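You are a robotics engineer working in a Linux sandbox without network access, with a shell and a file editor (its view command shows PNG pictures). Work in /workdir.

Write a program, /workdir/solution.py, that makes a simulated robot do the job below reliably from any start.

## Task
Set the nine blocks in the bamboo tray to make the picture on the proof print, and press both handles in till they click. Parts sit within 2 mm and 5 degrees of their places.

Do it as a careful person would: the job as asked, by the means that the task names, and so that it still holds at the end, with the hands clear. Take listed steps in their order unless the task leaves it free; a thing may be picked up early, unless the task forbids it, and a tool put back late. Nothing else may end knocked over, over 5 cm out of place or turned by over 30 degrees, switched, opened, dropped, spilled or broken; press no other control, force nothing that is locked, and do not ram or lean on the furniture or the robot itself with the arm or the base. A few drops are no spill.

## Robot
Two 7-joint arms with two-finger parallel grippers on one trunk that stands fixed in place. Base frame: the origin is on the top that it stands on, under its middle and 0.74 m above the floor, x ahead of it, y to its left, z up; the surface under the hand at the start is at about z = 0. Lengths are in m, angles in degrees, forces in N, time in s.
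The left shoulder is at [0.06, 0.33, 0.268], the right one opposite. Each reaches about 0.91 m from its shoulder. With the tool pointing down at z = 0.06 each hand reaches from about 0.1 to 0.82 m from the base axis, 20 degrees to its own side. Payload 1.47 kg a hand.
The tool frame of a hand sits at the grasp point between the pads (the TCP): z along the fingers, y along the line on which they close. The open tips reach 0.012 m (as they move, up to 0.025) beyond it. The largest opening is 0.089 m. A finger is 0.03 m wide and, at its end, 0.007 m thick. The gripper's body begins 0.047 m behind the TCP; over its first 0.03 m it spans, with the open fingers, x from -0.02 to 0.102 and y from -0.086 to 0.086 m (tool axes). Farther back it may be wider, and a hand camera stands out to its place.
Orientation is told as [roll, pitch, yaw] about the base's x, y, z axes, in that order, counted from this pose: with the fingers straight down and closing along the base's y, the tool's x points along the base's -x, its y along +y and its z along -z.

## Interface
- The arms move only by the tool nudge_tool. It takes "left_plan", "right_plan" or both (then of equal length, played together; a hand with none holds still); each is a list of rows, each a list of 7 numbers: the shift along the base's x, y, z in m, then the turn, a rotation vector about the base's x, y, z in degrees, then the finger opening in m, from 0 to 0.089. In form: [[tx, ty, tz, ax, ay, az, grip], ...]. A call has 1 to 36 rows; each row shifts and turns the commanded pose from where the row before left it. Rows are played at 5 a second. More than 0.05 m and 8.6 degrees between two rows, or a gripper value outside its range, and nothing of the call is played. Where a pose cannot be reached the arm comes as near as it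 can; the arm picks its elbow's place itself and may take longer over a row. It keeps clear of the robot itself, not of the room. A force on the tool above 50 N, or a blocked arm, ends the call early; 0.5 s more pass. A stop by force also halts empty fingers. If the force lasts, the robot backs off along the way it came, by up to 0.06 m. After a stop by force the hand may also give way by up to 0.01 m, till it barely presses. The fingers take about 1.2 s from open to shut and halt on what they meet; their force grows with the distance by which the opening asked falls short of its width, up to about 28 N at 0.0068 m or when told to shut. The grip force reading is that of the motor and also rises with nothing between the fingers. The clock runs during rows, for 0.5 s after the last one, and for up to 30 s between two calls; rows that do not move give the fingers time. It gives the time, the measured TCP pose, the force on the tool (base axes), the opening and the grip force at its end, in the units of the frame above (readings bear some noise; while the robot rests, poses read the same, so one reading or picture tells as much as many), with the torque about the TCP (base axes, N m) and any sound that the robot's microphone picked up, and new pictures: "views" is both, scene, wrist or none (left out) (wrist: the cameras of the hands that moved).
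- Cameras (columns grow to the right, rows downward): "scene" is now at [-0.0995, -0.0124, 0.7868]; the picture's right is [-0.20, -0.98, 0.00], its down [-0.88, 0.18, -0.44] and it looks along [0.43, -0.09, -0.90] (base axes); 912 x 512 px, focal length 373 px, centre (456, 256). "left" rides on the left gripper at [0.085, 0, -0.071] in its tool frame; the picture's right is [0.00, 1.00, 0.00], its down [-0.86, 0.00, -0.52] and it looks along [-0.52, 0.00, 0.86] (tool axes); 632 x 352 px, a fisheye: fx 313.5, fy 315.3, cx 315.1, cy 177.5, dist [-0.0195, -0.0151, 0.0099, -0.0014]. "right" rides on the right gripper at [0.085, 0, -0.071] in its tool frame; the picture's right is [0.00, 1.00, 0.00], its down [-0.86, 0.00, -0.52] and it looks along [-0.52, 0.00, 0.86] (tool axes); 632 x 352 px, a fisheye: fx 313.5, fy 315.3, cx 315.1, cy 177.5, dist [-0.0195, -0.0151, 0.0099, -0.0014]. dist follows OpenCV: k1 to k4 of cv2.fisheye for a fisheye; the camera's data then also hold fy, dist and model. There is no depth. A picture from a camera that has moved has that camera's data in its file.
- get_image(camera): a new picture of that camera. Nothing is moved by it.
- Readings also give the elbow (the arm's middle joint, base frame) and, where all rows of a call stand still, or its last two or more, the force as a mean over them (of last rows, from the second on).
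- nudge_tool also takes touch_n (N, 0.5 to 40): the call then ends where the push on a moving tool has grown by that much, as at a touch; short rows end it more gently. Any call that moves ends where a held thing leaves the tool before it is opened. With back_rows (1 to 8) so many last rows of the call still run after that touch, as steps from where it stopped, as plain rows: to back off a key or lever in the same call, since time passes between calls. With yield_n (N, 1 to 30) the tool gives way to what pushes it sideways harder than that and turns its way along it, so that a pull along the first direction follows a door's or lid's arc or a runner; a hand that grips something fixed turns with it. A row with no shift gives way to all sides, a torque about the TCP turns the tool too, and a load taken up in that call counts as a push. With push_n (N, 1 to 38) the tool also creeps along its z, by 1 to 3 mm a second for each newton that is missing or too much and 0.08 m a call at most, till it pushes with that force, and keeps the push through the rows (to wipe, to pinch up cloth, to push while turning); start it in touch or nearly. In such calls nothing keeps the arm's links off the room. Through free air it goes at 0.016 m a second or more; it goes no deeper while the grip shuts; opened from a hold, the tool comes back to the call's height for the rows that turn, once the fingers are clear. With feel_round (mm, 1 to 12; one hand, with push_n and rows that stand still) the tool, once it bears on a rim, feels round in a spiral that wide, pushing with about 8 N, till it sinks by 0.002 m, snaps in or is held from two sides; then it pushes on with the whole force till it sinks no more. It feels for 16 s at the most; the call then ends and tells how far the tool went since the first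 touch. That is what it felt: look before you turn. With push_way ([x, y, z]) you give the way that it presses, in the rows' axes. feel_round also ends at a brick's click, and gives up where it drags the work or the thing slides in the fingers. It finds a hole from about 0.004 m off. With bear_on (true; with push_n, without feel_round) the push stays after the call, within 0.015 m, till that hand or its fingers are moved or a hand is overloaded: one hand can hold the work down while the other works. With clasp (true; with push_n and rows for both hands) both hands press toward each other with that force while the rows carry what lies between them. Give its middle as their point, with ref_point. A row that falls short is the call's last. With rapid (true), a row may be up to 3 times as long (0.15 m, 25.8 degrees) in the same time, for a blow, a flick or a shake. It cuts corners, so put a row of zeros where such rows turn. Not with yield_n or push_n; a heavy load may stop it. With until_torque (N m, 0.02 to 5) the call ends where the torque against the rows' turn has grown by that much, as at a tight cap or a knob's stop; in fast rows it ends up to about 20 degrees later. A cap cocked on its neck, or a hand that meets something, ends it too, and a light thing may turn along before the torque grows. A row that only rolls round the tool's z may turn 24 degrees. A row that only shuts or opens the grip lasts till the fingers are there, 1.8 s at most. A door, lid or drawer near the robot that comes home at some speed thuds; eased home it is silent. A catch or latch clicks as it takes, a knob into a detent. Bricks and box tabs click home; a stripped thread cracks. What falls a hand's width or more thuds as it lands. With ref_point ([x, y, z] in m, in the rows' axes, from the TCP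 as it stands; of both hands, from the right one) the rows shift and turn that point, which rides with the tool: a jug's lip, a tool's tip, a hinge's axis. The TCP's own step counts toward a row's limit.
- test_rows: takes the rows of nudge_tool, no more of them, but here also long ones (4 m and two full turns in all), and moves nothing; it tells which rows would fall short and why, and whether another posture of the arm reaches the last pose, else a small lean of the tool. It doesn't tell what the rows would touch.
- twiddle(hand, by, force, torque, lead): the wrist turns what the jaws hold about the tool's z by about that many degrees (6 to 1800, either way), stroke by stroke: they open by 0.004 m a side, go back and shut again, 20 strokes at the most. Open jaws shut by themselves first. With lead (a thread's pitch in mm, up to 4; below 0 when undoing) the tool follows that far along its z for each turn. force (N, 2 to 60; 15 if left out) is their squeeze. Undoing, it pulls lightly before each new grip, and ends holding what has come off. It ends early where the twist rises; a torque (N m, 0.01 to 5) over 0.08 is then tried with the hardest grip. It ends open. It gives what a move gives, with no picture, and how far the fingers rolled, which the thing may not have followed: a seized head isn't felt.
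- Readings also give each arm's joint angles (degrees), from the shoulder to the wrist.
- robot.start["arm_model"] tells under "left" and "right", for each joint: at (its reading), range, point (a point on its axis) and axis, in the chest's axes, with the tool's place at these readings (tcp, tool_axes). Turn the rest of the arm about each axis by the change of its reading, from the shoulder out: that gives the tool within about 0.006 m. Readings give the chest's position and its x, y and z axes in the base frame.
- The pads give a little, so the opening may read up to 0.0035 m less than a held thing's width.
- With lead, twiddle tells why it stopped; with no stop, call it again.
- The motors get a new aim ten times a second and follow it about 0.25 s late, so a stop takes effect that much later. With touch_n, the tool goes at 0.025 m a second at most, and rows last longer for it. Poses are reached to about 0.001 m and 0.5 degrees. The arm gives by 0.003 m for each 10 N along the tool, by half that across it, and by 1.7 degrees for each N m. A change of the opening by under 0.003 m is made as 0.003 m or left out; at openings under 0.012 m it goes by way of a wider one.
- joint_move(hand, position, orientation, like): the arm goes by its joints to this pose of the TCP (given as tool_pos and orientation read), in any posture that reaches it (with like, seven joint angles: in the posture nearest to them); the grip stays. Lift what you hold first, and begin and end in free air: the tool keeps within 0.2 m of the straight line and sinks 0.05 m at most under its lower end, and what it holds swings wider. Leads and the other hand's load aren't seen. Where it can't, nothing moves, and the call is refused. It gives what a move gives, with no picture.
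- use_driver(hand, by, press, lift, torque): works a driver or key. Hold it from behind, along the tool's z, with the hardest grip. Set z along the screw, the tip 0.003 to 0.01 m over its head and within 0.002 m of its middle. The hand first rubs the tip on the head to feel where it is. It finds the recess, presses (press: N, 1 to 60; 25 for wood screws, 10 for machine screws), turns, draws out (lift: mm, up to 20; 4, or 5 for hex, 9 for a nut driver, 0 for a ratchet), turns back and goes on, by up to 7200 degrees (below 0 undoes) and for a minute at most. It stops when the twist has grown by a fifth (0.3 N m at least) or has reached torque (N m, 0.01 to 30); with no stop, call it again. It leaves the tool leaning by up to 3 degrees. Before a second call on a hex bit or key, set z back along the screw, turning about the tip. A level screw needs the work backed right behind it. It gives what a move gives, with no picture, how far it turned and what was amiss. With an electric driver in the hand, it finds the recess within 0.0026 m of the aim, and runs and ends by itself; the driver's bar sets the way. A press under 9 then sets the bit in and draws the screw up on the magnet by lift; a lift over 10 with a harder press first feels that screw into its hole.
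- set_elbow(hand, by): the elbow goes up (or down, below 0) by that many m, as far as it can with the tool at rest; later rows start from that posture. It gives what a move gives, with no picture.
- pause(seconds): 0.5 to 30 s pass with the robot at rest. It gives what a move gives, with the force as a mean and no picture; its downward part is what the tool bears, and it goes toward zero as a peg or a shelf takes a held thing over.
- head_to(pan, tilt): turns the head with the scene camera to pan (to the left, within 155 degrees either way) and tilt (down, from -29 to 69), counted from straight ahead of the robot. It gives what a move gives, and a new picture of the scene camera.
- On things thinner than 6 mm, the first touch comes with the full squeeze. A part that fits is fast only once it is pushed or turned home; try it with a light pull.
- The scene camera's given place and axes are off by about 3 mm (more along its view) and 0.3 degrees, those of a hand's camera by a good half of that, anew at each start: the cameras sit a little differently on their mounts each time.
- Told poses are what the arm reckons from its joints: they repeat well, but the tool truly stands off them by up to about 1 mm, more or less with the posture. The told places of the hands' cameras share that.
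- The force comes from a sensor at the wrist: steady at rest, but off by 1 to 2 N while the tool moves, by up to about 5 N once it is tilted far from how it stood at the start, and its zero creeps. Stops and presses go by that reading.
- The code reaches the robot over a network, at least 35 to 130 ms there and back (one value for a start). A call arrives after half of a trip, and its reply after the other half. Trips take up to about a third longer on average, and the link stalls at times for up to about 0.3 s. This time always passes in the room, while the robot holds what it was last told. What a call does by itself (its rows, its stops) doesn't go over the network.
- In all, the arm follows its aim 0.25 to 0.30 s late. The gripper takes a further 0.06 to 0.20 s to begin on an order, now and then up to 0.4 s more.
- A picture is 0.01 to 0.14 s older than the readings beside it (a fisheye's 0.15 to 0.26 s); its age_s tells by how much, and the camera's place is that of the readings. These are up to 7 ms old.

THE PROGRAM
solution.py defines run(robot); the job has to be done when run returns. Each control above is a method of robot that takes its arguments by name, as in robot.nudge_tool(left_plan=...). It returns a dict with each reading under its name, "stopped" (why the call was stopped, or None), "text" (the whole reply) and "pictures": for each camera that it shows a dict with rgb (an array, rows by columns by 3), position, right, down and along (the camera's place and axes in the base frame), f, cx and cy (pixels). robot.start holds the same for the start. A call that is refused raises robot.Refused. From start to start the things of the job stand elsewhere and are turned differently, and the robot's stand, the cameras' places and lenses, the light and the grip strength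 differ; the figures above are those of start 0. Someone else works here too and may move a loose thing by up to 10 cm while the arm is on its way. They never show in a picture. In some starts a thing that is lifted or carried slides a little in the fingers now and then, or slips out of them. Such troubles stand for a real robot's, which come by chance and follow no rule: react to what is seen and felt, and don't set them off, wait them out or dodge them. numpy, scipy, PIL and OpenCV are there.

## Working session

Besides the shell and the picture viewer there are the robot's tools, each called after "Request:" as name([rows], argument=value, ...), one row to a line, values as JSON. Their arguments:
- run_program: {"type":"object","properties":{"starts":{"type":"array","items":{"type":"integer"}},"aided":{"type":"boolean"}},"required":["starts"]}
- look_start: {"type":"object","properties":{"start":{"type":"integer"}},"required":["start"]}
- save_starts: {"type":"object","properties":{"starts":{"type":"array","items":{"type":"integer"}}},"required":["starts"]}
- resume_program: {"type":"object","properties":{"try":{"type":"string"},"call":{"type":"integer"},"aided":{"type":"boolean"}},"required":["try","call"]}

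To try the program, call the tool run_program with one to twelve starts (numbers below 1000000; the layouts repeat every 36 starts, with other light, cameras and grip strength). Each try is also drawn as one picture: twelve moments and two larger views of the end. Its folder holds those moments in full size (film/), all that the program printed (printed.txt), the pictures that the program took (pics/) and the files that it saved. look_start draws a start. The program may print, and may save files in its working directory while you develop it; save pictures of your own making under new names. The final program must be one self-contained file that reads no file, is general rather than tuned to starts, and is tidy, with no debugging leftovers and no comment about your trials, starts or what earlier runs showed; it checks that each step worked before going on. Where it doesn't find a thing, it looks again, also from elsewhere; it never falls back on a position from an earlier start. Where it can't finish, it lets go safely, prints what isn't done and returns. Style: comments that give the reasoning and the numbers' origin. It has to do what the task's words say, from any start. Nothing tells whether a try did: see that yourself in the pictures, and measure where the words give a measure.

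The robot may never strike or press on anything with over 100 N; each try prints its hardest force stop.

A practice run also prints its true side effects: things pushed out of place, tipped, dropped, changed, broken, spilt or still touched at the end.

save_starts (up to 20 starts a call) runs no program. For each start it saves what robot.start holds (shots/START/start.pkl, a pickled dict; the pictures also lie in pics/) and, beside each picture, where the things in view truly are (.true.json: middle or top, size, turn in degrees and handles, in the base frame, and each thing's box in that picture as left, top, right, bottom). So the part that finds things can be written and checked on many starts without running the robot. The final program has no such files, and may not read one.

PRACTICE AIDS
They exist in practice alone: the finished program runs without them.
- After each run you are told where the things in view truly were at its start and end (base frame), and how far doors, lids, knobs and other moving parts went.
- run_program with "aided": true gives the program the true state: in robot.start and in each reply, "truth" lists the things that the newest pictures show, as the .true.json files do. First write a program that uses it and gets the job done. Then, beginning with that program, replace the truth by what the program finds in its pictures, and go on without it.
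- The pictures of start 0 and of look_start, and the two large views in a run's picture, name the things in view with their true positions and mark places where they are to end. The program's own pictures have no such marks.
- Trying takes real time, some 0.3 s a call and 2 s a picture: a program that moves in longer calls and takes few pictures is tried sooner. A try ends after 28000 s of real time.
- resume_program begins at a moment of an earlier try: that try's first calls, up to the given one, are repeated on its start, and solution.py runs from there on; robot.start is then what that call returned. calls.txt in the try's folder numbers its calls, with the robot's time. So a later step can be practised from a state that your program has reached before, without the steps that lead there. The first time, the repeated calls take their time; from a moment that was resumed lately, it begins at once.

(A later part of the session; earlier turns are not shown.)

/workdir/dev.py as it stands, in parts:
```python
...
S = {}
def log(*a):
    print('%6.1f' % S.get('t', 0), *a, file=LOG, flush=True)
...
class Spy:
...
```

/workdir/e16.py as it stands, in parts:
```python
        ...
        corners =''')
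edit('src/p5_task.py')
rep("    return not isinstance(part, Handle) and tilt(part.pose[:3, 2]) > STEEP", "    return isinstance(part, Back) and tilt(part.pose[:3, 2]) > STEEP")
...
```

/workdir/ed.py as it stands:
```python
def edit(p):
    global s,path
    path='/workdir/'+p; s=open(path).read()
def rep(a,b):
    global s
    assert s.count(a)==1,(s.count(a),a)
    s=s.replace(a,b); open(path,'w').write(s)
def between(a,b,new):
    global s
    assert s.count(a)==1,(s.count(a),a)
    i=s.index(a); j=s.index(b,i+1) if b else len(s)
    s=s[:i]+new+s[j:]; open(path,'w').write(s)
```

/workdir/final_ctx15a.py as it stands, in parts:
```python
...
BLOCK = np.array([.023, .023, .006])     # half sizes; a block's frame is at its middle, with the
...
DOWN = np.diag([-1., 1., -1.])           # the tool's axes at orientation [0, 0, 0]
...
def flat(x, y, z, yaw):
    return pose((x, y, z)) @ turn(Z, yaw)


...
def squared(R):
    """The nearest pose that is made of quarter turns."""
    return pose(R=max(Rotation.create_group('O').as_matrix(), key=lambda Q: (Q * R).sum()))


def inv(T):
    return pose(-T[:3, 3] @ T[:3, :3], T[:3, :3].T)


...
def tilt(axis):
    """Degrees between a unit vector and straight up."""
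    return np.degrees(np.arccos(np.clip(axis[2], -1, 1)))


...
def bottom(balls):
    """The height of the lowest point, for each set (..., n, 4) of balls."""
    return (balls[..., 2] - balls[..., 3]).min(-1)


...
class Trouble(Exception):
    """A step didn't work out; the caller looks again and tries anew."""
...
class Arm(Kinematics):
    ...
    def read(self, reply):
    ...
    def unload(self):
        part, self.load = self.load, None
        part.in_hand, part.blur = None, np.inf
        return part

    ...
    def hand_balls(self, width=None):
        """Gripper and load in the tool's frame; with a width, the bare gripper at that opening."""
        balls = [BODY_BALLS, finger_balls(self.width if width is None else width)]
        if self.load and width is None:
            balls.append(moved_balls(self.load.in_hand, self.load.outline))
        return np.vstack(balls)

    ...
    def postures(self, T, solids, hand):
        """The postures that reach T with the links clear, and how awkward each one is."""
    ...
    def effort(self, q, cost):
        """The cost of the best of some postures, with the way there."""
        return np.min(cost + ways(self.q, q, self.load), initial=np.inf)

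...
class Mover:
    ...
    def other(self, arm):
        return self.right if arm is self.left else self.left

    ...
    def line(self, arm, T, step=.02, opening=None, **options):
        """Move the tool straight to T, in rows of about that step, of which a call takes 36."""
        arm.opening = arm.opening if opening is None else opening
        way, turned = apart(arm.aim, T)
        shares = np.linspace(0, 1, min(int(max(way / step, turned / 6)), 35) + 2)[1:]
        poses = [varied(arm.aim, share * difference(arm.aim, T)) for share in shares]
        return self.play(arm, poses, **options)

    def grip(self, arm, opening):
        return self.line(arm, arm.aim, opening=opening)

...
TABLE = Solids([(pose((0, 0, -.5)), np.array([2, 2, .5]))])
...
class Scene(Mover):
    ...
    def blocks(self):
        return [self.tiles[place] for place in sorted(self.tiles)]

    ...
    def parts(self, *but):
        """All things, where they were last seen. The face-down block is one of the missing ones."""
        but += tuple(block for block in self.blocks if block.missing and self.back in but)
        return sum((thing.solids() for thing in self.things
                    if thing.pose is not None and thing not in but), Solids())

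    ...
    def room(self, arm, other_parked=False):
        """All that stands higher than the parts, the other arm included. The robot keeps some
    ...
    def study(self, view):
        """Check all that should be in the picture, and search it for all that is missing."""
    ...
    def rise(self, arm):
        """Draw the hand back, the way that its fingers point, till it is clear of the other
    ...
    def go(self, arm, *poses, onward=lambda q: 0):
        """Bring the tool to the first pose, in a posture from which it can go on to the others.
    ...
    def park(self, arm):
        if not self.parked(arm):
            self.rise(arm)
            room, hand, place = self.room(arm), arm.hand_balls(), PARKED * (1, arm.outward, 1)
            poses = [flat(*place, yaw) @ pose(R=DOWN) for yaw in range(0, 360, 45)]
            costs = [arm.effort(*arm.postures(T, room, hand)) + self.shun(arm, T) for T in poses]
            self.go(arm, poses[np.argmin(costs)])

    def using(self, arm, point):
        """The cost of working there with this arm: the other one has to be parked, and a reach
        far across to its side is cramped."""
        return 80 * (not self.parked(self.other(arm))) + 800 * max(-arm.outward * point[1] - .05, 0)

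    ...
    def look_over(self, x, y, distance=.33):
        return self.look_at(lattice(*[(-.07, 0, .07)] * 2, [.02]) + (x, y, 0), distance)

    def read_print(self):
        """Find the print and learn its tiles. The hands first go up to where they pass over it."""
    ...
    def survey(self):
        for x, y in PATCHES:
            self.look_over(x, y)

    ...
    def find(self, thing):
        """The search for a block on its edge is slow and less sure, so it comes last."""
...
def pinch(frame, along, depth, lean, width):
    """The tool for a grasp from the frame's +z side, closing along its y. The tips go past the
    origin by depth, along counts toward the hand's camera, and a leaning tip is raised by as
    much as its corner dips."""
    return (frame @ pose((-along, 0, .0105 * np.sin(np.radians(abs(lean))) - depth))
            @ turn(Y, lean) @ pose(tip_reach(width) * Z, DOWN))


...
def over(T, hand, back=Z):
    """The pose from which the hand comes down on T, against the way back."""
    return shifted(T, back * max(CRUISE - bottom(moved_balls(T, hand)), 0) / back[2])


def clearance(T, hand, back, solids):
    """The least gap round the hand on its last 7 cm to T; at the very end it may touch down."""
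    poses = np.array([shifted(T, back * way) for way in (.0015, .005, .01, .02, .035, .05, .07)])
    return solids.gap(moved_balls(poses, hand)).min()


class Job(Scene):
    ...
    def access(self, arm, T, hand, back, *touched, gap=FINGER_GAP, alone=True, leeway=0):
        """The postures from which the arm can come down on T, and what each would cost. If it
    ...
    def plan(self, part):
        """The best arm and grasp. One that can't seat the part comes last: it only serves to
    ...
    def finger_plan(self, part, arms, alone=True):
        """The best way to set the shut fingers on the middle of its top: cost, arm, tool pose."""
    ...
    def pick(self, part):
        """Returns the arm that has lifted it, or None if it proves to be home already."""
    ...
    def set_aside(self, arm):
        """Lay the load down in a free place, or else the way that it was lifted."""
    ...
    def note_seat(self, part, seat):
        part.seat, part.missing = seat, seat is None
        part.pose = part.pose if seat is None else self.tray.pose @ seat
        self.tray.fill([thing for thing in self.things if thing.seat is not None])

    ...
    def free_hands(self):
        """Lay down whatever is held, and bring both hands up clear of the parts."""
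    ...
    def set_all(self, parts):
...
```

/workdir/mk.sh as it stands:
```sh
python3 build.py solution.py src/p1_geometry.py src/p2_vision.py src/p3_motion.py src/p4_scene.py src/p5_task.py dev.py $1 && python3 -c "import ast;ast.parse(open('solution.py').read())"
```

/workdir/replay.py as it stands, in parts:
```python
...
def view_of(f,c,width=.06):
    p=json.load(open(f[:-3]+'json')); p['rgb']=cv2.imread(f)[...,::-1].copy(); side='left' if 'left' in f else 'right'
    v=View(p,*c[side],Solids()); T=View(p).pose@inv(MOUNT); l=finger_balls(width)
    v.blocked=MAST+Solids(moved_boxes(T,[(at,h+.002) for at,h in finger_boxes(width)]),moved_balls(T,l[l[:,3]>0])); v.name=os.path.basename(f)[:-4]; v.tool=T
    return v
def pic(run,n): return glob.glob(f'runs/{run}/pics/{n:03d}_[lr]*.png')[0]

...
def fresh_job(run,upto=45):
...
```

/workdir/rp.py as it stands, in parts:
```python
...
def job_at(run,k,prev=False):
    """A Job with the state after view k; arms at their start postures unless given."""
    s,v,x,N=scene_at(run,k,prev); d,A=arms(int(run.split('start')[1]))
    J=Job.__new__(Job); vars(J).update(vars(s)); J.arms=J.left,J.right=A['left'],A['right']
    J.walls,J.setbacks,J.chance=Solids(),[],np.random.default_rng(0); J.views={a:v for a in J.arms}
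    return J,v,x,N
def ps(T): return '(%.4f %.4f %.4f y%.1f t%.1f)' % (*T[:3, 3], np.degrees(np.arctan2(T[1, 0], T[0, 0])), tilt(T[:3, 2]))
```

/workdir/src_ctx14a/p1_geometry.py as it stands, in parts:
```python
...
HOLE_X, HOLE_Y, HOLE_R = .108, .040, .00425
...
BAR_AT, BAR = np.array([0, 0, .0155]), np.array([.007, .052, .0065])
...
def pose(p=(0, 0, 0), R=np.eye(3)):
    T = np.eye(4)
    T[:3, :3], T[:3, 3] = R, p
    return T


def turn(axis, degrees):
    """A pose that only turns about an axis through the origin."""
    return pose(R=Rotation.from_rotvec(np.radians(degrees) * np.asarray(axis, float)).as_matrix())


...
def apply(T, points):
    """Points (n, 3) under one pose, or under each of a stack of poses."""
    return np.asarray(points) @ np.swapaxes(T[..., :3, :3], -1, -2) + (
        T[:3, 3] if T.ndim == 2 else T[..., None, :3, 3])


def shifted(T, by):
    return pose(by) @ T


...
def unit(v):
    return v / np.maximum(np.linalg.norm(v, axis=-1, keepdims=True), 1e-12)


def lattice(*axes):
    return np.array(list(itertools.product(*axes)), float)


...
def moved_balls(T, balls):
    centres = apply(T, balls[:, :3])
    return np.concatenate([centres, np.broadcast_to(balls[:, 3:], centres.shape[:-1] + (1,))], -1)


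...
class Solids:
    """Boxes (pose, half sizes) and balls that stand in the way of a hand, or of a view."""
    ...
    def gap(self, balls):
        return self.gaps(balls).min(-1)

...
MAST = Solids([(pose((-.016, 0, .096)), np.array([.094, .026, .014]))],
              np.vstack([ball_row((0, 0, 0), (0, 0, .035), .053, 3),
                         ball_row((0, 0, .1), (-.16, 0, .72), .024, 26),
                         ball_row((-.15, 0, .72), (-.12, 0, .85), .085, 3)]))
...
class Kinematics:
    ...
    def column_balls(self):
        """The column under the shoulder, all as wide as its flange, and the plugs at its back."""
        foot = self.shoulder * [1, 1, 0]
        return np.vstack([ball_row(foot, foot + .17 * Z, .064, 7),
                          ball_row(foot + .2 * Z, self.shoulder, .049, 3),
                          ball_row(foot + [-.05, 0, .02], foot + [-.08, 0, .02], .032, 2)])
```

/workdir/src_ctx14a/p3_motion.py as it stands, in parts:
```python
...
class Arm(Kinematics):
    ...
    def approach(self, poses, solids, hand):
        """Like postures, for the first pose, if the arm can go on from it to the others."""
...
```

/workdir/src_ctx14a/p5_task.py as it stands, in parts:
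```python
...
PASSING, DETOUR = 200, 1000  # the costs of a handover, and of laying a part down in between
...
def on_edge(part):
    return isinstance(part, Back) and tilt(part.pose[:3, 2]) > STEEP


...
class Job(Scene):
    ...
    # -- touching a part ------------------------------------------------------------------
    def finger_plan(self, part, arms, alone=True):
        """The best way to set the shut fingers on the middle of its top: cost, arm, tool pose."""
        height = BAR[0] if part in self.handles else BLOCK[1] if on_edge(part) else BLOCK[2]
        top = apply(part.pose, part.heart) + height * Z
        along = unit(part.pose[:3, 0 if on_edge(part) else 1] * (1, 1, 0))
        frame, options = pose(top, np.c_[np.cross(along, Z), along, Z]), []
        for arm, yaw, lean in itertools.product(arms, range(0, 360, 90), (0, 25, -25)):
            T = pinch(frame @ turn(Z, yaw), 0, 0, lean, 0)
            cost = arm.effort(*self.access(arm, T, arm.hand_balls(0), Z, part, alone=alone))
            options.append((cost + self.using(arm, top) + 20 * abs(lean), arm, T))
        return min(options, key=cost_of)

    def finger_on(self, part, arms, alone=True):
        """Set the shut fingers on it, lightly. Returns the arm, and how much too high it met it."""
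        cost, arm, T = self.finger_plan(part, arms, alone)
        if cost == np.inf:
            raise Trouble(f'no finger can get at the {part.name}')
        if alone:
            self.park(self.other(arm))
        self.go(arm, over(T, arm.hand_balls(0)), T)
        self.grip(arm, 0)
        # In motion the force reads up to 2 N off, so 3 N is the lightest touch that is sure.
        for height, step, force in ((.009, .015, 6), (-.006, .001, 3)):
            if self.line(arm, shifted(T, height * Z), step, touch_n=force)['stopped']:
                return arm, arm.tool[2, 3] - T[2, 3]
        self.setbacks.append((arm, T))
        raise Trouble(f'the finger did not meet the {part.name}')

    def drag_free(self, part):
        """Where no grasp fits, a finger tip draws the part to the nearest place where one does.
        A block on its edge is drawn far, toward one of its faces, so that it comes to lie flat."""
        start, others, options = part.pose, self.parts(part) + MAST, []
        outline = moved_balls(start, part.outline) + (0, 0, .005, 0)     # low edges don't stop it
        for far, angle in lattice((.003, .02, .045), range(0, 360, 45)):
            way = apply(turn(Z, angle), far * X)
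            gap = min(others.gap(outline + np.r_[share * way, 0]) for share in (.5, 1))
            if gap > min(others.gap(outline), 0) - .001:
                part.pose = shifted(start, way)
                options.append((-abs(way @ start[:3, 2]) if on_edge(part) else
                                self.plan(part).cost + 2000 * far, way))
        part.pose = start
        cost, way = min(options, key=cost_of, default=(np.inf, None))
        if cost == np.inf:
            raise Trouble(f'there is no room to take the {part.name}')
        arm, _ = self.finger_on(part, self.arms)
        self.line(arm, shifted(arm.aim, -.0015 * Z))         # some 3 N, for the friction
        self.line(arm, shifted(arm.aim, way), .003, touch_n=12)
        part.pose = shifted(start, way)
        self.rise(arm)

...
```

```bash
cd /workdir && export OMP_NUM_THREADS=1 && grep -n "^BODY_BALLS" -B6 -A36 src/p1_geometry.py | cut -d- -f2-; cat > t_231.py <<'EOF'
from replay import *
import time
run='064_start231'; J,c,N=fresh_job(run)
for b in J.blocks: J.note_seat(b,b.seats[0])
for n in (510,584,589): J.study(view_of(pic(run,n),c,.03))
print([ (h.missing,ps(h.pose)) for h in J.handles])
H=min(J.handles,key=lambda h:h.pose[0,3]); O=[h for h in J.handles if h is not H][0]
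J.note_seat(O,min(O.seats,key=lambda s:(J.tray.pose@s)[0,3]))
for n in (655,659,668,671): J.study(view_of(pic(run,n),c,.089)); print(n,H.missing,ps(H.pose),np.round(apply(H.pose,H.heart),3))
if __name__=='__main__':
    t=time.time(); print('plan',J.plan(H).cost,time.time()-t)
    t=time.time(); print('finger',J.finger_plan(H,J.arms)[0],time.time()-t)
    start=H.pose; others=J.parts(H)+MAST; outline=moved_balls(start,H.outline)+(0,0,.005,0); print('gap',others.gap(outline))
    for far,angle in lattice((.003,.02,.045),range(0,360,45)):
        way=apply(turn(Z,angle),far*X); gap=min(others.gap(outline+np.r_[s*way,0]) for s in (.5,1))
        if gap>min(others.gap(outline),0)-.001:
            H.pose=shifted(start,way); print(far,angle,'%.0f'%J.plan(H).cost,end=' | ')
    H.pose=start; print()
    top=apply(H.pose,H.heart)+BAR[0]*Z; along=unit(H.pose[:3,1]*(1,1,0)); frame=pose(top,np.c_[np.cross(along,Z),along,Z])
    for arm,yaw,lean in itertools.product(J.arms,range(0,360,90),(0,25,-25,40,-40)):
        T=pinch(frame@turn(Z,yaw),0,0,lean,0); hand=arm.hand_balls(0); room=J.room(arm,True); tall=Solids(room.boxes[1:],np.vstack([room.balls,arm.column_balls()]))
        near=clearance(T,hand,Z,TABLE+J.parts(H)); wide=clearance(T,hand,Z,tall)
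        if wide>-.01: print(arm.side,yaw,lean,'near %.1f wide %.1f'%(1e3*near,1e3*wide),len(arm.postures(T,room,hand)[0]),len(arm.postures(over(T,hand),room,hand)[0]),len(J.access(arm,T,hand,Z,H)[0]))
EOF
python3 t_231.py
```

```text
    np.vstack([ball_row((0, -.075, 0), (-.0775, -.075, .085), .049, 3),
               ball_row((-.0775, -.025, .085), (-.0775, 0, .145), .048, 2)]),
    np.vstack([ball_row((0, 0, -.15), (0, -.015, -.11), .043, 2),
               ball_row((0, -.05, -.07), (0, -.058, 0), .037, 3)]),
    np.vstack([ball_row((-.076, 0, .075), (-.076, 0, -.015), .043, 4),
               [[-.035, 0, .01, .045], [0, 0, 0, .038]]])]
.032, -.068), (0, .032, -.068), .027, 4),
                        ball_row((0, -.022, -.100), (0, .022, -.100), .035, 3),
                        ball_row((0, -.014, -.135), (0, .014, -.135), .040, 2),
                        ball_row((-.043, 0, -.092), (-.043, 0, -.110), .019, 2),
                        ball_row((.048, 0, -.113), (.072, 0, -.098), .012, 3),
                        [[.093, 0, -.081, .021]]])
# The mast between the arms: a foot, a bracket that juts forward and a pole that leans back.
MAST = Solids([(pose((-.016, 0, .096)), np.array([.094, .026, .014]))],
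              np.vstack([ball_row((0, 0, 0), (0, 0, .035), .053, 3),
                         ball_row((0, 0, .1), (-.16, 0, .72), .024, 26),
                         ball_row((-.15, 0, .72), (-.12, 0, .85), .085, 3)]))


def tip_reach(width):
    """How far the finger tips stand beyond the TCP, as gauged on the table at each opening."""
    return float(np.interp(width, [0, .014, .030, .046, .058, .070, .089],
                           [.0250, .0252, .0250, .0235, .0215, .0188, .0123]))


def finger_boxes(width):
    """The fingers in the tool's frame: a thin end, and a thicker part 8 mm farther back."""
    tip = tip_reach(width)
    return [box for s in (-1, 1) for box in (
        (pose((0, s * (width / 2 + .0035), tip - .020)), np.array([.015, .0035, .020])),
        (pose((0, s * (width / 2 + .0060), tip - .026)), np.array([.015, .0060, .018])))]


def finger_balls(width):
    """Points on the fingers' edges, and balls on their linkages, in the tool's frame."""
    tip, inner = tip_reach(width), width / 2
    across, behind = np.linspace(-.015, .015, 7), np.array([.009, .02, .035])
    points = np.vstack([lattice(across[1:-1], (inner, inner + .007), [tip]),
                        lattice(across[::6], (inner, inner + .007), [tip - .002]),
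                        lattice(across[::2], (inner, inner + .012), tip - behind)])
    knuckle = (0, np.interp(width, [.014, .059, .089], [.046, .064, .074]),
               np.interp(width, [.014, .059, .089], [-.046, -.056, -.067]))
    one = np.vstack([dots(points), ball_row((0, inner + .009, tip - .05), knuckle, .014, 3)])
[(False, '(0.1563 -0.1701 0.0180 y29.4 t90.0)'), (False, '(0.2892 -0.3229 0.0347 y8.7 t0.2)')]
655 False (0.1563 -0.1701 0.0180 y29.4 t90.0) [ 0.159 -0.185  0.018]
659 False (0.1563 -0.1701 0.0180 y29.4 t90.0) [ 0.159 -0.185  0.018]
668 False (0.1563 -0.1701 0.0180 y29.4 t90.0) [ 0.159 -0.185  0.018]
671 False (0.1563 -0.1701 0.0180 y29.4 t90.0) [ 0.159 -0.185  0.018]
plan 537.1210799184341 2.5557680130004883
finger 265.8378797133705 0.30027151107788086
gap 0.004863773274064301
0.003 0.0 535 | 0.003 45.0 535 | 0.003 90.0 535 | 0.003 135.0 537 | 0.003 180.0 536 | 0.003 225.0 537 | 0.003 270.0 537 | 0.003 315.0 535 | 0.02 0.0 524 | 0.02 45.0 514 | 0.02 135.0 535 | 0.02 180.0 542 | 0.02 225.0 545 | 0.02 270.0 541 | 0.02 315.0 534 | 0.045 0.0 494 | 0.045 180.0 546 | 0.045 225.0 572 | 0.045 270.0 578 | 0.045 315.0 527 | 
left 0 0 near 15.5 wide 45.5 60 65 63
left 0 25 near 15.4 wide 66.4 115 107 84
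left 0 -25 near 15.4 wide 21.6 28 34 30
left 0 40 near 14.1 wide 49.7 138 181 169
left 0 -40 near 14.1 wide 11.0 25 26 20
left 90 0 near 15.5 wide 62.5 54 66 60
left 90 25 near 15.4 wide 18.8 22 27 27
left 90 -25 near 15.4 wide 96.5 72 64 64
left 90 40 near 14.1 wide 6.0 26 29 0
left 90 -40 near 14.1 wide 99.5 56 53 53
left 180 0 near 15.5 wide 61.6 50 60 56
left 180 25 near 15.4 wide 21.6 18 24 20
left 180 -25 near 15.4 wide 42.9 110 99 80
left 180 40 near 14.1 wide 11.0 12 8 6
left 180 -40 near 10.7 wide 36.3 130 172 160
left 270 0 near 15.5 wide 40.9 54 66 60
left 270 25 near 15.4 wide 64.7 72 64 64
left 270 -25 near 15.4 wide 18.8 22 27 27
left 270 40 near 14.1 wide 88.6 56 53 53
left 270 -40 near 14.1 wide 6.0 26 29 0
right 0 0 near 15.5 wide 45.5 76 70 64
right 0 25 near 15.4 wide 66.4 94 91 91
right 0 -25 near 15.4 wide 21.6 37 46 22
right 0 40 near 14.1 wide 49.7 56 85 66
right 0 -40 near 14.1 wide 11.0 33 34 19
right 90 0 near 15.5 wide 62.5 69 72 63
right 90 25 near 15.4 wide 18.8 32 37 12
right 90 -25 near 15.4 wide 96.5 111 113 111
right 90 40 near 14.1 wide 6.0 0 35 0
right 90 -40 near 14.1 wide 99.5 98 102 95
right 180 0 near 15.5 wide 61.6 64 64 52
right 180 25 near 15.4 wide 21.6 35 40 18
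right 180 -25 near 15.4 wide 42.9 95 94 93
right 180 40 near 14.1 wide 11.0 40 39 20
right 180 -40 near 10.7 wide 36.3 60 86 65
right 270 0 near 15.5 wide 40.9 81 78 72
right 270 25 near 15.4 wide 64.7 112 116 115
right 270 -25 near 15.4 wide 18.8 33 39 14
right 270 40 near 14.1 wide 88.6 95 103 98
right 270 -40 near 14.1 wide 6.0 0 34 0
```

```bash
cd /workdir && export OMP_NUM_THREADS=1 && python3 - <<'EOF'
s=open('t_231.py').read()
s=s.replace("H=min(J.handles,key=lambda h:h.pose[0,3]);","H=max(J.handles,key=lambda h:h.pose[0,3]); H.missing=True; H.pose=None;")
open('t_231.py','w').write(s)
EOF
python3 t_231.py
```

```text
[(False, '(0.1563 -0.1701 0.0180 y29.4 t90.0)'), (False, '(0.2892 -0.3229 0.0347 y8.7 t0.2)')]
655 False (0.0758 -0.0206 0.0069 y-104.1 t90.0) [ 0.091 -0.023  0.007]
659 False (0.0756 -0.0206 0.0070 y124.6 t89.9) [ 0.091 -0.023  0.007]
668 False (0.0758 -0.0207 0.0067 y107.5 t90.0) [ 0.091 -0.023  0.007]
671 False (0.0758 -0.0200 0.0070 y-108.6 t90.0) [ 0.091 -0.022  0.007]
plan inf 1.0283417701721191
finger inf 0.04084897041320801
gap 0.00972646625695265
0.003 0.0 inf | 0.003 45.0 inf | 0.003 90.0 inf | 0.003 135.0 inf | 0.003 180.0 inf | 0.003 225.0 2106 | 0.003 270.0 inf | 0.003 315.0 inf | 0.02 0.0 inf | 0.02 45.0 inf | 0.02 90.0 inf | 0.02 270.0 1539 | 0.02 315.0 1542 | 0.045 0.0 inf | 0.045 45.0 inf | 0.045 270.0 584 | 0.045 315.0 699 | 
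left 0 -25 near 15.4 wide 0.5 83 98 0
left 0 -40 near -10.1 wide 2.6 81 88 0
left 90 25 near 15.4 wide 0.7 53 58 0
left 90 40 near 14.2 wide 1.0 20 30 0
left 180 25 near 15.4 wide 0.5 89 102 0
left 180 40 near 7.3 wide 2.6 83 88 0
left 270 -25 near 15.4 wide 0.7 57 62 0
left 270 -40 near 14.2 wide 1.0 31 41 0
right 0 -25 near 15.4 wide 0.5 95 94 0
right 0 -40 near -10.1 wide 2.6 83 88 0
right 90 25 near 15.4 wide 0.7 145 80 0
right 90 40 near 14.2 wide 1.0 39 64 0
right 180 25 near 15.4 wide 0.5 101 98 0
right 180 40 near 7.3 wide 2.6 91 94 0
right 270 -25 near 15.4 wide 0.7 147 82 0
right 270 -40 near 14.2 wide 1.0 39 65 0
```

```bash
cd /workdir && export OMP_NUM_THREADS=1 && cp -r src src_ctx15a && cat > e18.py <<'EOF'
import sys; sys.path.insert(0,'.')
from ed import *
edit('src/p5_task.py')
between('''    def finger_plan(self, part, arms, alone=True):''','''        # In motion the force reads''','''    def finger_access(self, arm, part, T, alone=True):
        return self.access(arm, T, arm.hand_balls(0), -T[:3, 2], part, alone=alone)

    def finger_plan(self, part, arms, alone=True):
        """The best way to set the shut fingers on the middle of its top: cost, arm, tool pose.
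        Leaning, they reach in under the mast's bracket, and touch with their lower corner."""
        height = BAR[0] if part in self.handles else BLOCK[1] if on_edge(part) else BLOCK[2]
        top = apply(part.pose, part.heart) + height * Z
        along = unit(part.pose[:3, 0 if on_edge(part) else 1] * (1, 1, 0))
        frame, options = pose(top, np.c_[np.cross(along, Z), along, Z]), []
        for arm, yaw, lean in itertools.product(arms, range(0, 360, 90), (0, 25, -25, 38, -38)):
            T = pinch(frame @ turn(Z, yaw), .006 * np.sign(lean), 0, lean, 0)
            cost = arm.effort(*self.finger_access(arm, part, T, alone))
            options.append((cost + self.using(arm, top) + 20 * abs(lean), arm, T))
        return min(options, key=cost_of)

    def finger_on(self, part, arms, alone=True):
        """Set the shut fingers on it, lightly. Returns the arm, and how much too high it met it."""
        cost, arm, T = self.finger_plan(part, arms, alone)
        if cost == np.inf:
            raise Trouble(f'no finger can get at the {part.name}')
        if alone:
            self.park(self.other(arm))
        self.go(arm, over(T, arm.hand_balls(0), -T[:3, 2]), T)
        self.grip(arm, 0)
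''')
EOF
python3 e18.py && cat > t_mast.py <<'EOF'
import sys,io,contextlib as cl
with cl.redirect_stdout(io.StringIO()): from t_231 import *
old={}; exec(compile(open('src_ctx15a/p5_task.py').read(),'old','exec'),dict(globals()),old)
oldfp=old['Job'].finger_plan
kind=sys.argv[1]; rng=np.random.default_rng(1); H0=H.pose.copy(); n=collections.Counter(); t0=time.time()
P=H if kind=='h' else J.blocks[0]
if kind!='h': H.pose=None; J.note_seat(P,None); P.missing=False
while time.time()-t0<float(sys.argv[2]):
    x,y,yaw=rng.uniform((.03,-.09,0),(.12,.09,360))
    P.pose=start=flat(x,y,.007,yaw)@turn(Y,90) if kind=='h' else flat(x,y,.006,yaw)
    others=J.parts(P)+MAST
    if others.gap(moved_balls(start,P.outline))<0: continue
    if J.plan(P).cost<np.inf: n['grasp']+=1; continue
    a=oldfp(J,P,J.arms)[0]<np.inf; c,arm,T=J.finger_plan(P,J.arms); ok=False; okh=False
    if c<np.inf:
        outline=moved_balls(start,P.outline)+(0,0,.005,0)
        for far,angle in lattice((.045,.02,.003),range(0,360,45)):
            way=apply(turn(Z,angle),far*X); gap=min(others.gap(outline+np.r_[s*way,0]) for s in (.5,1))
            if gap>min(others.gap(outline),0)-.001:
                P.pose=shifted(start,way)
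                if J.plan(P).cost<np.inf:
                    ok=True; okh=len(J.finger_access(arm,P,shifted(T,way))[0])>0
                    if okh: break
    n['old finger %d new %d way %d hand %d'%(a,c<np.inf,ok,okh)]+=1
    if not okh: print(kind,np.round(apply(start,P.heart)[:2],3),round(yaw),c<np.inf,ok)
print(kind,dict(n))
EOF
(python3 t_mast.py h 300 > tmp/mh.log 2>&1 & python3 t_mast.py b 300 > tmp/mb.log 2>&1; wait); tail -n 14 tmp/mh.log; tail -n 14 tmp/mb.log
```

```text
h [0.065 0.015] 209 False False
h [0.056 0.034] 231 False False
h [0.06  0.012] 192 False False
h {'grasp': 129, 'old finger 1 new 1 way 1 hand 1': 14, 'old finger 0 new 1 way 1 hand 1': 17, 'old finger 0 new 0 way 0 hand 0': 3}
b {'grasp': 332, 'old finger 1 new 1 way 1 hand 1': 5, 'old finger 0 new 1 way 1 hand 1': 3}
```

```bash
cd /workdir && export OMP_NUM_THREADS=1 && cat > e19.py <<'EOF'
import sys; sys.path.insert(0,'.')
from ed import *
edit('src/p5_task.py')
rep('''        """The best way to set the shut fingers on the middle of its top: cost, arm, tool pose.
        Leaning, they reach in under the mast's bracket, and touch with their lower corner."""
''','''        """The best way to set the shut fingers on the middle of its top, or else on a handle's
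        end: cost, arm, tool pose. Leaning, they reach in under the mast's bracket, and touch
        with their lower corner."""
''')
rep('''        for arm, yaw, lean in itertools.product(arms, range(0, 360, 90), (0, 25, -25, 38, -38)):
            T = pinch(frame @ turn(Z, yaw), .006 * np.sign(lean), 0, lean, 0)
            cost = arm.effort(*self.finger_access(arm, part, T, alone))
            options.append((cost + self.using(arm, top) + 20 * abs(lean), arm, T))
''','''        spots = (0, -HOLE_Y, HOLE_Y) if part in self.handles else [0]
        for arm, spot, yaw, lean in itertools.product(
                arms, spots, range(0, 360, 90), (0, 25, -25, 38, -38)):
            T = pinch(frame @ flat(0, spot, 0, yaw), .006 * np.sign(lean), 0, lean, 0)
            cost = arm.effort(*self.finger_access(arm, part, T, alone)) + self.using(arm, top)
            options.append((cost + 20 * abs(lean) + DETOUR * (spot != 0), arm, T))
''')
rep('''        for far, angle in lattice((.003, .02, .045), range(0, 360, 45)):
''','''        _, arm, T = self.finger_plan(part, self.arms)
        for far, angle in lattice((.003, .02, .045), range(0, 360, 45)):
''')
rep('''            if gap > min(others.gap(outline), 0) - .001:
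''','''            ends, _ = self.finger_access(arm, part, shifted(T, way))
            if len(ends) and gap > min(others.gap(outline), 0) - .001:
''')
rep('''        arm, _ = self.finger_on(part, self.arms)
''','''        self.finger_on(part, [arm])
''')
EOF
python3 e19.py && awk 'length>100{print FILENAME": "FNR}' src/*.py; grep -n "^def flat" -A4 src/p1_geometry.py; python3 t_mast.py h 280 > tmp/mh.log 2>&1; tail -n 8 tmp/mh.log; cat exp_res.py; grep -n "class Spy" -A25 dev.py | cut -c1-170 | head -50
```

```text
69:def flat(x, y, z, yaw):
70-    return pose((x, y, z)) @ turn(Z, yaw)
71-
72-
73-def levelled(T, z):
h {'grasp': 94, 'old finger 1 new 1 way 1 hand 1': 9, 'old finger 0 new 1 way 1 hand 1': 15}

ARM_MODEL = {'left': {'point': [[0.06, 0.33, 0.0], [0.06, 0.33, 0.0], [-0.0378, 0.1843, 0.2347], [0.0086, 0.1911, 0.2583], [0.3372, 0.3147, 0.2627], [0.3372, 0.3147, 0.2627], [0.4056, 0.3477, 0.1656]], 'axis': [[0.0, 0.0, -1.0], [-0.8302, 0.5574, 0.0], [0.3339, 0.4973, -0.8008], [-0.3278, 0.8578, 0.396], [-0.8845, -0.4259, 0.1903], [-0.4337, 0.9011, 0.0009], [0.001, -0.0006, 1.0]], 'range': [[-175.0, 175.0], [-116.0, 118.0], [-175.0, 175.0], [-3.0, 181.0], [-175.0, 175.0], [-95.0, 178.0], [-175.0, 175.0]]}, 'right': {'point': [[0.06, -0.33, 0.0], [0.06, -0.33, 0.0], [0.1496, -0.3082, 0.2781], [0.1881, -0.2757, 0.2632], [0.4659, -0.061, 0.2702], [0.4659, -0.061, 0.2702], [0.5247, -0.0128, 0.1733]], 'axis': [[0.0, 0.0, 1.0], [-0.2362, 0.9717, 0.0], [0.3059, 0.0744, 0.9492], [-0.6081, 0.7823, 0.1347], [0.7568, 0.6226, -0.1991], [-0.6357, 0.772, -0.0022], [0.002, -0.0012, -1.0]], 'range': [[-175.0, 175.0], [-116.0, 118.0], [-175.0, 175.0], [-3.0, 181.0], [-175.0, 175.0], [-95.0, 178.0], [-175.0, 175.0]]}}
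_run2 = run
def run(robot):
    if robot.start['time'] > 0:
        print('resumed', robot.start['left_tool_pos'], robot.start['right_tool_pos'], robot.start['stopped'], list(robot.start)[-4:])
        r = robot.nudge_tool(left_plan=[[0, 0, 0, 0, 0, 0, .089]] * 8, right_plan=[[0, 0, 0, 0, 0, 0, .089]] * 8)
        r['pictures'] = {s: robot.get_image(camera=s)['pictures'][s] for s in ('left', 'right')}
        r['arm_model'] = ARM_MODEL
        robot.start = r
    _run2(robot)
24:class Spy:
25-    def __init__(self, robot): self.r = robot; self.start = robot.start; self.Refused = robot.Refused
26-    def __getattr__(self, control):
27-        def f(**a):
28-            S['n'] = S.get('n', 0) + 1
29-            try: r = getattr(self.r, control)(**a)
30-            except self.Refused as e:
31-                if control == 'joint_move':
32-                    h = a['hand'] + '_joint angles'; S.setdefault('jm', []).append((a['hand'], S['last'][h], a['like'], None, str(e), 0))
33-                    log('  REFUSED', S['n'], a['hand'], str(e)[:22], 'from', S['last'][h], 'like', np.round(a['like']))
34-                else: log('  REFUSED', S['n'], control, e)
35-                raise
36-            if r.get('truth'): S['truth'] = r['truth']
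37-            if control == 'get_image': return r
38-            if control == 'joint_move':
39-                h = a['hand'] + '_joint angles'; dq = np.abs(np.subtract(r[h], a['like'])).max()
40-                S.setdefault('jm', []).append((a['hand'], S['last'][h] if 'last' in S else None, a['like'], r[h], r['stopped'], r['time'] - S.get('t', 0)))
41-                pickle.dump(S['jm'], open('jm.pkl', 'wb'))
42-                if dq > 20 and not r['stopped']: log('  POSTURE', S['n'], a['hand'], 'from', S['last'][h], 'like', np.round(a['like']), 'got', r[h], '%.1fs' % (r['time
43-            S['t'] = r['time']; S['last'] = r
44-            extra = [l for l in r['text'].split('\n') if 'heard' in l or 'short' in l]
45-            if (r['stopped'] and 'as much as was asked' not in str(r['stopped'])) or extra:
46-                log('  CALL', S['n'], control, extra, str(r['stopped'])[:110], r['left_tool_pos'], r['right_tool_pos'], *([r['left_ft_force'], r['right_ft_force']] if 
47-            return r
48-        return f
49-_take = Scene.take_in
```

```bash
cd /workdir && cat > exp_mast.py <<'EOF'
def tuck(self, part, x, y, yaw):
    """dev: lay a part before the mast and push it under the bracket"""
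    self.find(part); arm = self.pick(part)
    up = squared(DOWN @ part.in_hand[:3, :3]); outline = moved_balls(up, part.outline)
    hand = np.vstack([arm.hand_balls(part.release), moved_balls(part.in_hand, part.outline)]); options = []
    for a, dx in itertools.product(range(0, 360, 15), (0, .01, .02, .03)):
        P = flat(0, 0, -bottom(outline) + .005, a) @ up
        P = shifted(P, (np.array([.105 + dx, y, 0]) - apply(P, part.heart)) * (1, 1, 0))
        if part in self.handles and (abs(P[1, 1]) < .95 or P[0, 2] < 0): continue
        if (self.parts(part) + MAST).gap(moved_balls(P, part.outline)) < .003: continue
        T = P @ inv(part.in_hand)
        options.append((arm.effort(*self.access(arm, T, hand, Z, part)) + 2e4 * dx, T))
    c, T = min(options, key=cost_of, default=(np.inf, None)); log('TUCK', part.name, c)
    if c == np.inf: return self.set_aside(arm)
    self.go(arm, over(T, arm.hand_balls()), T)
    self.line(arm, shifted(T, -.012 * Z), .003, touch_n=3); self.grip(arm, arm.unload().release); self.rise(arm)
    part.missing = True; self.find(part); start = part.pose
    way = (x - apply(start, part.heart)[0]) * X
    part.pose = shifted(start, way); c, arm, T = self.finger_plan(part, self.arms); part.pose = start
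    log('TUCK finger', c, tilt(-T[:3, 2]))
    if c == np.inf: return
    T = shifted(T, -way); self.park(self.other(arm))
    self.go(arm, over(T, arm.hand_balls(0), -T[:3, 2]), T); self.grip(arm, 0)
    self.line(arm, shifted(T, .009 * Z), .015, touch_n=6); self.line(arm, shifted(T, -.006 * Z), .001, touch_n=3)
    self.line(arm, shifted(arm.aim, -.0015 * Z)); self.line(arm, shifted(arm.aim, way), .003, touch_n=12); self.rise(arm)
    part.pose = shifted(start, way); part.missing = True; self.find(part); return True
def near_mast(): return [(t['name'][:6], t['centre'], t.get('tilt')) for t in S['truth'] if np.hypot(*t['centre'][:2]) < .16]
_df = Job.drag_free
def drag_free(self, part):
    c, arm, T = self.finger_plan(part, self.arms); p = apply(part.pose, part.heart)
    log('DRAG', part.name, np.round(p, 3), 'cost %.0f lean %.0f' % (c, tilt(-T[:3, 2])), near_mast())
    _df(self, part); log('DRAGGED by', np.round(apply(part.pose, part.heart) - p, 3)); self.look_over(.1, 0, .3); log('NOW', near_mast())
Job.drag_free = drag_free
def run(robot):
    self = Job(Spy(robot)); self.read_print(); self.survey()
    rng = np.random.default_rng(int(abs(robot.start['right_tool_pos'][0]) * 1e4))
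    for h in self.handles: self.find(h)
    lying = [h for h in self.handles if not h.missing and 60 < tilt(h.pose[:3, 2]) < 120][:1]
    for part, x in [(h, rng.uniform(.078, .092)) for h in lying] + [(self.blocks[4], .079)]:
        try: tuck(self, part, x, rng.uniform(-.02, .02), 0)
        except (Trouble, Slip) as e: log('TUCK failed', e); self.free_hands()
        log('TUCKED', near_mast(), self.plan(part).cost)
        self.set_all([part]); log('SET', part.name, part.seat is not None, self.time)
    self.free_hands()
    for arm in self.arms: self.park(arm)
EOF
sh mk.sh exp_mast.py && echo built
```

```text
built
```

Request:
run_program(starts=[222,226,228], aided=true)

```text
start 222: the program ran to its end; ended at 378 s after 206 calls; force stops 0; side effects: none; picture: runs/065_start222/film.png
truly, at the start (base frame, m): bamboo tray middle [0.315, -0.2, 0.019], turned -90.0 degrees; blue picture block middle [0.186, -0.407, 0.017], turned -177.0 degrees; white picture block middle [0.202, 0.105, 0.017], turned 0.0 degrees; yellow picture block middle [0.554, 0.065, 0.006], turned 112.0 degrees; green picture block middle [0.109, -0.582, 0.006], turned 144.0 degrees; red picture block middle [0.461, -0.022, 0.006], turned -179.0 degrees; orange picture block middle [0.349, 0.076, 0.017], turned -50.0 degrees; teal picture block middle [0.407, -0.523, 0.017], turned -72.0 degrees; purple picture block middle [0.28, 0.096, 0.017], turned -88.0 degrees; pink picture block middle [0.271, 0.171, 0.012], turned -5.0 degrees; tray handle middle [0.21, -0.491, 0.018], turned -26.0 degrees; tray handle middle [0.332, -0.594, 0.014], turned -136.0 degrees; proof print middle [0.606, -0.163, 0.133], turned -93.0 degrees; picture work board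 middle [0.31, -0.2, 0.011], turned -90.0 degrees; white printed t-shirt middle [0.236, 0.466, 0.024], its own corners (two of the hem, then the upper outer ends) [[0.229, 0.495, 0.001], [0.217, 0.473, 0.001], [0.259, 0.416, 0.001], [0.156, 0.482, 0.007]], the middle of its top edge [0.297, 0.466, 0.01], 23% lying open
truly, at the end (base frame, m): bamboo tray middle [0.315, -0.2, 0.019], turned -90.0 degrees; blue picture block middle [0.186, -0.407, 0.017], turned -177.0 degrees; white picture block middle [0.202, 0.105, 0.017], turned 0.0 degrees; yellow picture block middle [0.554, 0.065, 0.006], turned 112.0 degrees; green picture block middle [0.109, -0.582, 0.006], turned 144.0 degrees; red picture block middle [0.314, -0.199, 0.029], turned -90.0 degrees; orange picture block middle [0.349, 0.076, 0.017], turned -50.0 degrees; teal picture block middle [0.407, -0.523, 0.017], turned -72.0 degrees; purple picture block middle [0.28, 0.096, 0.017], turned -88.0 degrees; pink picture block middle [0.271, 0.171, 0.012], turned -4.0 degrees; tray handle middle [0.315, -0.092, 0.041], turned 90.0 degrees; tray handle middle [0.332, -0.594, 0.014], turned -136.0 degrees; white printed t-shirt middle [0.236, 0.466, 0.024], its own corners (two of the hem, then the upper outer ends) [[0.229, 0.495, 0.001], [0.217, 0.473, 0.001], [0.259, 0.416, 0.001], [0.156, 0.482, 0.007]], the middle of its top edge [0.297, 0.466, 0.01], 23% lying open; picture work board middle [0.31, -0.2, 0.011], turned -90.0 degrees

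start 226: the program ran to its end; ended at 283 s after 127 calls; force stops 0; side effects: none; picture: runs/065_start226/film.png
truly, at the start (base frame, m): bamboo tray middle [0.346, -0.037, 0.019], turned -90.0 degrees; blue picture block middle [0.447, -0.223, 0.017], turned 175.0 degrees; white picture block middle [0.339, 0.26, 0.017], turned 111.0 degrees; yellow picture block middle [0.416, 0.184, 0.017], turned 104.0 degrees; green picture block middle [0.259, -0.318, 0.017], turned -96.0 degrees; red picture block middle [0.446, 0.306, 0.017], turned 18.0 degrees; orange picture block middle [0.051, 0.162, 0.006], turned -77.0 degrees; teal picture block middle [0.194, -0.186, 0.012], turned 68.0 degrees; purple picture block middle [0.152, 0.211, 0.006], turned 142.0 degrees; pink picture block middle [0.341, 0.168, 0.017], turned -172.0 degrees; tray handle middle [0.203, -0.311, 0.013], turned -180.0 degrees; tray handle middle [0.307, -0.437, 0.007], turned -42.0 degrees; proof print middle [0.594, 0.021, 0.133], turned -95.0 degrees; picture work board middle [0.341, -0.037, 0.011], turned -90.0 degrees
truly, at the end (base frame, m): bamboo tray middle [0.346, -0.037, 0.019], turned -90.0 degrees; blue picture block middle [0.447, -0.223, 0.017], turned 175.0 degrees; white picture block middle [0.339, 0.26, 0.017], turned 111.0 degrees; yellow picture block middle [0.416, 0.184, 0.017], turned 104.0 degrees; green picture block middle [0.259, -0.318, 0.017], turned -96.0 degrees; red picture block middle [0.346, -0.037, 0.029], turned -90.0 degrees; teal picture block middle [0.193, -0.186, 0.012], turned 68.0 degrees; pink picture block middle [0.341, 0.168, 0.017], turned -172.0 degrees; tray handle middle [0.203, -0.311, 0.013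], turned -180.0 degrees; tray handle middle [0.307, -0.437, 0.007], turned -42.0 degrees

start 228: the program ran to its end; ended at 361 s after 199 calls; force stops 0; side effects: none; picture: runs/065_start228/film.png
truly, at the start (base frame, m): bamboo tray middle [0.315, -0.1, 0.019], turned -90.0 degrees; blue picture block middle [0.356, -0.285, 0.017], turned 147.0 degrees; white picture block middle [0.475, 0.122, 0.006], turned 160.0 degrees; yellow picture block middle [0.379, 0.279, 0.012], turned -143.0 degrees; green picture block middle [0.19, -0.345, 0.017], turned 26.0 degrees; red picture block middle [0.283, 0.156, 0.017], turned 178.0 degrees; orange picture block middle [0.107, 0.077, 0.006], turned 16.0 degrees; teal picture block middle [0.146, -0.2, 0.006], turned -45.0 degrees; purple picture block middle [0.213, 0.102, 0.017], turned 133.0 degrees; pink picture block middle [0.372, 0.12, 0.017], turned -164.0 degrees; tray handle middle [0.447, -0.296, 0.015], turned -27.0 degrees; tray handle middle [0.243, -0.47, 0.014], turned -63.0 degrees; picture work board middle [0.31, -0.1, 0.011], turned -90.0 degrees; proof print middle [0.608, -0.135, 0.133], turned -91.0 degrees
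truly, at the end (base frame, m): bamboo tray middle [0.315, -0.1, 0.019], turned -90.0 degrees; blue picture block middle [0.356, -0.285, 0.017], turned 147.0 degrees; white picture block middle [0.475, 0.122, 0.006], turned 160.0 degrees; yellow picture block middle [0.379, 0.28, 0.012], turned -143.0 degrees; green picture block middle [0.19, -0.345, 0.017], turned 26.0 degrees; red picture block middle [0.315, -0.1, 0.029], turned -89.0 degrees; orange picture block middle [0.107, 0.077, 0.006], turned 16.0 degrees; teal picture block middle [0.146, -0.2, 0.006], turned -45.0 degrees; purple picture block middle [0.213, 0.102, 0.017], turned 133.0 degrees; pink picture block middle [0.372, 0.12, 0.017], turned -164.0 degrees; tray handle middle [0.315, 0.008, 0.041], turned -90.0 degrees; tray handle middle [0.243, -0.47, 0.014], turned -63.0 degrees; white printed t-shirt middle [0.236, 0.565, 0.024], its own corners (two of the hem, then the upper outer ends) [[0.229, 0.595, 0.001], [0.217, 0.573, 0.001], [0.26, 0.516, 0.001], [0.156, 0.581, 0.007]], the middle of its top edge [0.297, 0.566, 0.01], 23% lying open
```

```bash
cd /workdir && for s in 222 226 228; do echo == $s; grep -E "TUCK|DRAG|NOW|SET|Trouble|TROUBLE" runs/065_start$s/log.txt | cut -c1-200; done
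```

```text
== 222
  94.6 TUCK handle 1 inf
  94.6   SET ASIDE handle 1
 105.0 TUCKED [] 370.0
 124.1   TROUBLE the block that does not lie face up is nowhere to be seen
 239.3 SET handle 1 True 239.3
 259.3 TUCK block in row 2, column 2 830.6776397035422
 277.9 TUCK finger 1094.1769625183956 37.99999999999999
 312.1 TUCKED [('red pi', [0.085, 0.018, 0.006], 0)] 971.969804183346
 373.4 SET block in row 2, column 2 True 373.4
== 226
  77.5   TROUBLE the right arm has no posture for it
  82.2   TROUBLE the left arm has no posture for it
  82.2   TROUBLE the right arm has no posture for it
  82.2   TROUBLE the right arm has no posture for it
  82.2   TROUBLE the hands could not get at the handle 1
  82.2 TUCK failed the hands could not get at the handle 1
  82.2 TUCKED [] 2417.936769931711
  82.2   TROUBLE the right arm has no posture for it
  82.2   TROUBLE the right arm has no posture for it
  82.2   TROUBLE the right arm has no posture for it
  82.2   TROUBLE the right arm has no posture for it
  82.2   TROUBLE the right arm has no posture for it
  82.2   TROUBLE the hands could not get at the handle 1
  82.2   TROUBLE the right arm has no posture for it
  82.2   TROUBLE the right arm has no posture for it
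  82.2   TROUBLE the right arm has no posture for it
  82.2   TROUBLE the right arm has no posture for it
  82.2   TROUBLE the right arm has no posture for it
  82.2   TROUBLE the hands could not get at the handle 1
  82.2   TROUBLE the right arm has no posture for it
  82.2   TROUBLE the right arm has no posture for it
  82.2   TROUBLE the right arm has no posture for it
  82.2   TROUBLE the right arm has no posture for it
  82.2   TROUBLE the right arm has no posture for it
  82.2   TROUBLE the hands could not get at the handle 1
  82.2   TROUBLE the right arm has no posture for it
  82.2   TROUBLE the right arm has no posture for it
  82.2   TROUBLE the right arm has no posture for it
  82.2   TROUBLE the right arm has no posture for it
  82.2   TROUBLE the right arm has no posture for it
  82.2   TROUBLE the hands could not get at the handle 1
  82.2   TROUBLE the right arm has no posture for it
  82.2   TROUBLE the right arm has no posture for it
  82.2   TROUBLE the right arm has no posture for it
  82.2   TROUBLE the right arm has no posture for it
  82.2   TROUBLE the right arm has no posture for it
  82.2   TROUBLE the hands could not get at the handle 1
  82.2   TROUBLE the right arm has no posture for it
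  82.2   TROUBLE the right arm has no posture for it
  82.2   TROUBLE the right arm has no posture for it
  82.2   TROUBLE the right arm has no posture for it
  82.2   TROUBLE the right arm has no posture for it
  82.2   TROUBLE the hands could not get at the handle 1
  82.2   TROUBLE the right arm has no posture for it
  82.2   TROUBLE the right arm has no posture for it
  82.2   TROUBLE the right arm has no posture for it
  82.2   TROUBLE the right arm has no posture for it
  82.2   TROUBLE the right arm has no posture for it
  82.2   TROUBLE the hands could not get at the handle 1
  82.2   TROUBLE the right arm has no posture for it
  82.2   TROUBLE the right arm has no posture for it
  82.2   TROUBLE the right arm has no posture for it
  82.2   TROUBLE the right arm has no posture for it
  82.2   TROUBLE the right arm has no posture for it
  82.2   TROUBLE the hands could not get at the handle 1
  82.2 SET handle 1 False 82.2
 128.2 TUCK block in row 2, column 2 869.9876400564847
 148.0 TUCK finger 1089.8215021799633 37.99999999999999
 175.5 TUCKED [('red pi', [0.081, 0.006, 0.006], 0)] inf
 183.3 DRAG block in row 2, column 2 [0.081 0.007 0.007] cost 1013 lean 38 [('red pi', [0.081, 0.006, 0.006], 0)]
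 183.3   DRAG red (0.0806 0.0071 0.0068 y45.2 t1.8) err -0.4 1.1 0.8 yaw 0.2 tilt 0
 218.0 DRAGGED by [0.045 0.    0.   ]
 224.9 NOW [('red pi', [0.12, 0.006, 0.006], 0)]
 279.0 SET block in row 2, column 2 True 279.0
== 228
 112.5 TUCK handle 1 inf
 112.5   SET ASIDE handle 1
 112.5   TROUBLE there is no room to lay the handle 1 down
 112.5   TROUBLE there is no room to lay the handle 1 down
 112.5   TROUBLE there is no room to lay the handle 1 down
 120.5 TUCKED [('orange', [0.107, 0.077, 0.006], 0)] 370.0
 219.4 SET handle 1 True 219.4
 243.3 TUCK block in row 2, column 2 761.1780549108659
 260.4 TUCK finger 1087.2056381860004 37.99999999999999
 287.7 TUCKED [('red pi', [0.084, 0.013, 0.006], 0), ('orange', [0.107, 0.077, 0.006], 0)] 626.5259521802499
 357.6 SET block in row 2, column 2 True 357.6
```

```bash
cd /workdir && export OMP_NUM_THREADS=1 && grep -n "def grip" -A12 src/p3_motion.py | cut -d- -f2-; cat > t_226.py <<'EOF'
from replay import *
run='065_start226'; ks=sorted(int(f[-7:-4]) for f in glob.glob(f'runs/{run}/v*.pkl'))
J,v,x,N=job_at(run,14); H=min(J.handles,key=lambda h:h.pose[0,3]); print(ps(H.pose))
for k in range(4):
    c,arm,g=J.plan(H); T=H.pose@g.at; poses=[over(T,arm.hand_balls(g.opening),-T[:3,2]),T]
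    print(arm.side,'%.0f'%c,'opening',g.opening,'postures at that opening',len(arm.approach(poses,J.room(arm,True),arm.hand_balls(g.opening))[0]),
      {w:len(arm.approach(poses,J.room(arm,True),arm.hand_balls(w))[0]) for w in (0,.052,.089)})
    J.setbacks+=[(arm,poses[0])]*3
EOF
python3 t_226.py
```

```text
265:    def grip(self, arm, opening):
        return self.line(arm, arm.aim, opening=opening)

    def steer(self, arm, T, step=.02, **options):
        """Like line, but make up for how far the tool stands off its aim, some 0.5 mm. That
        stays the same for as long as the joints keep turning the same way."""
        return self.line(arm, varied(T, difference(arm.tool, arm.aim)), step, **options)
(0.2005 -0.3105 0.0106 y-1.3 t72.0)
right 1961 opening 0.021 postures at that opening 20 {0: 20, 0.052: 20, 0.089: 0}
left 1998 opening 0.021 postures at that opening 41 {0: 41, 0.052: 41, 0.089: 41}
right 2063 opening 0.021 postures at that opening 21 {0: 21, 0.052: 21, 0.089: 0}
left 2101 opening 0.021 postures at that opening 53 {0: 53, 0.052: 53, 0.089: 53}
```

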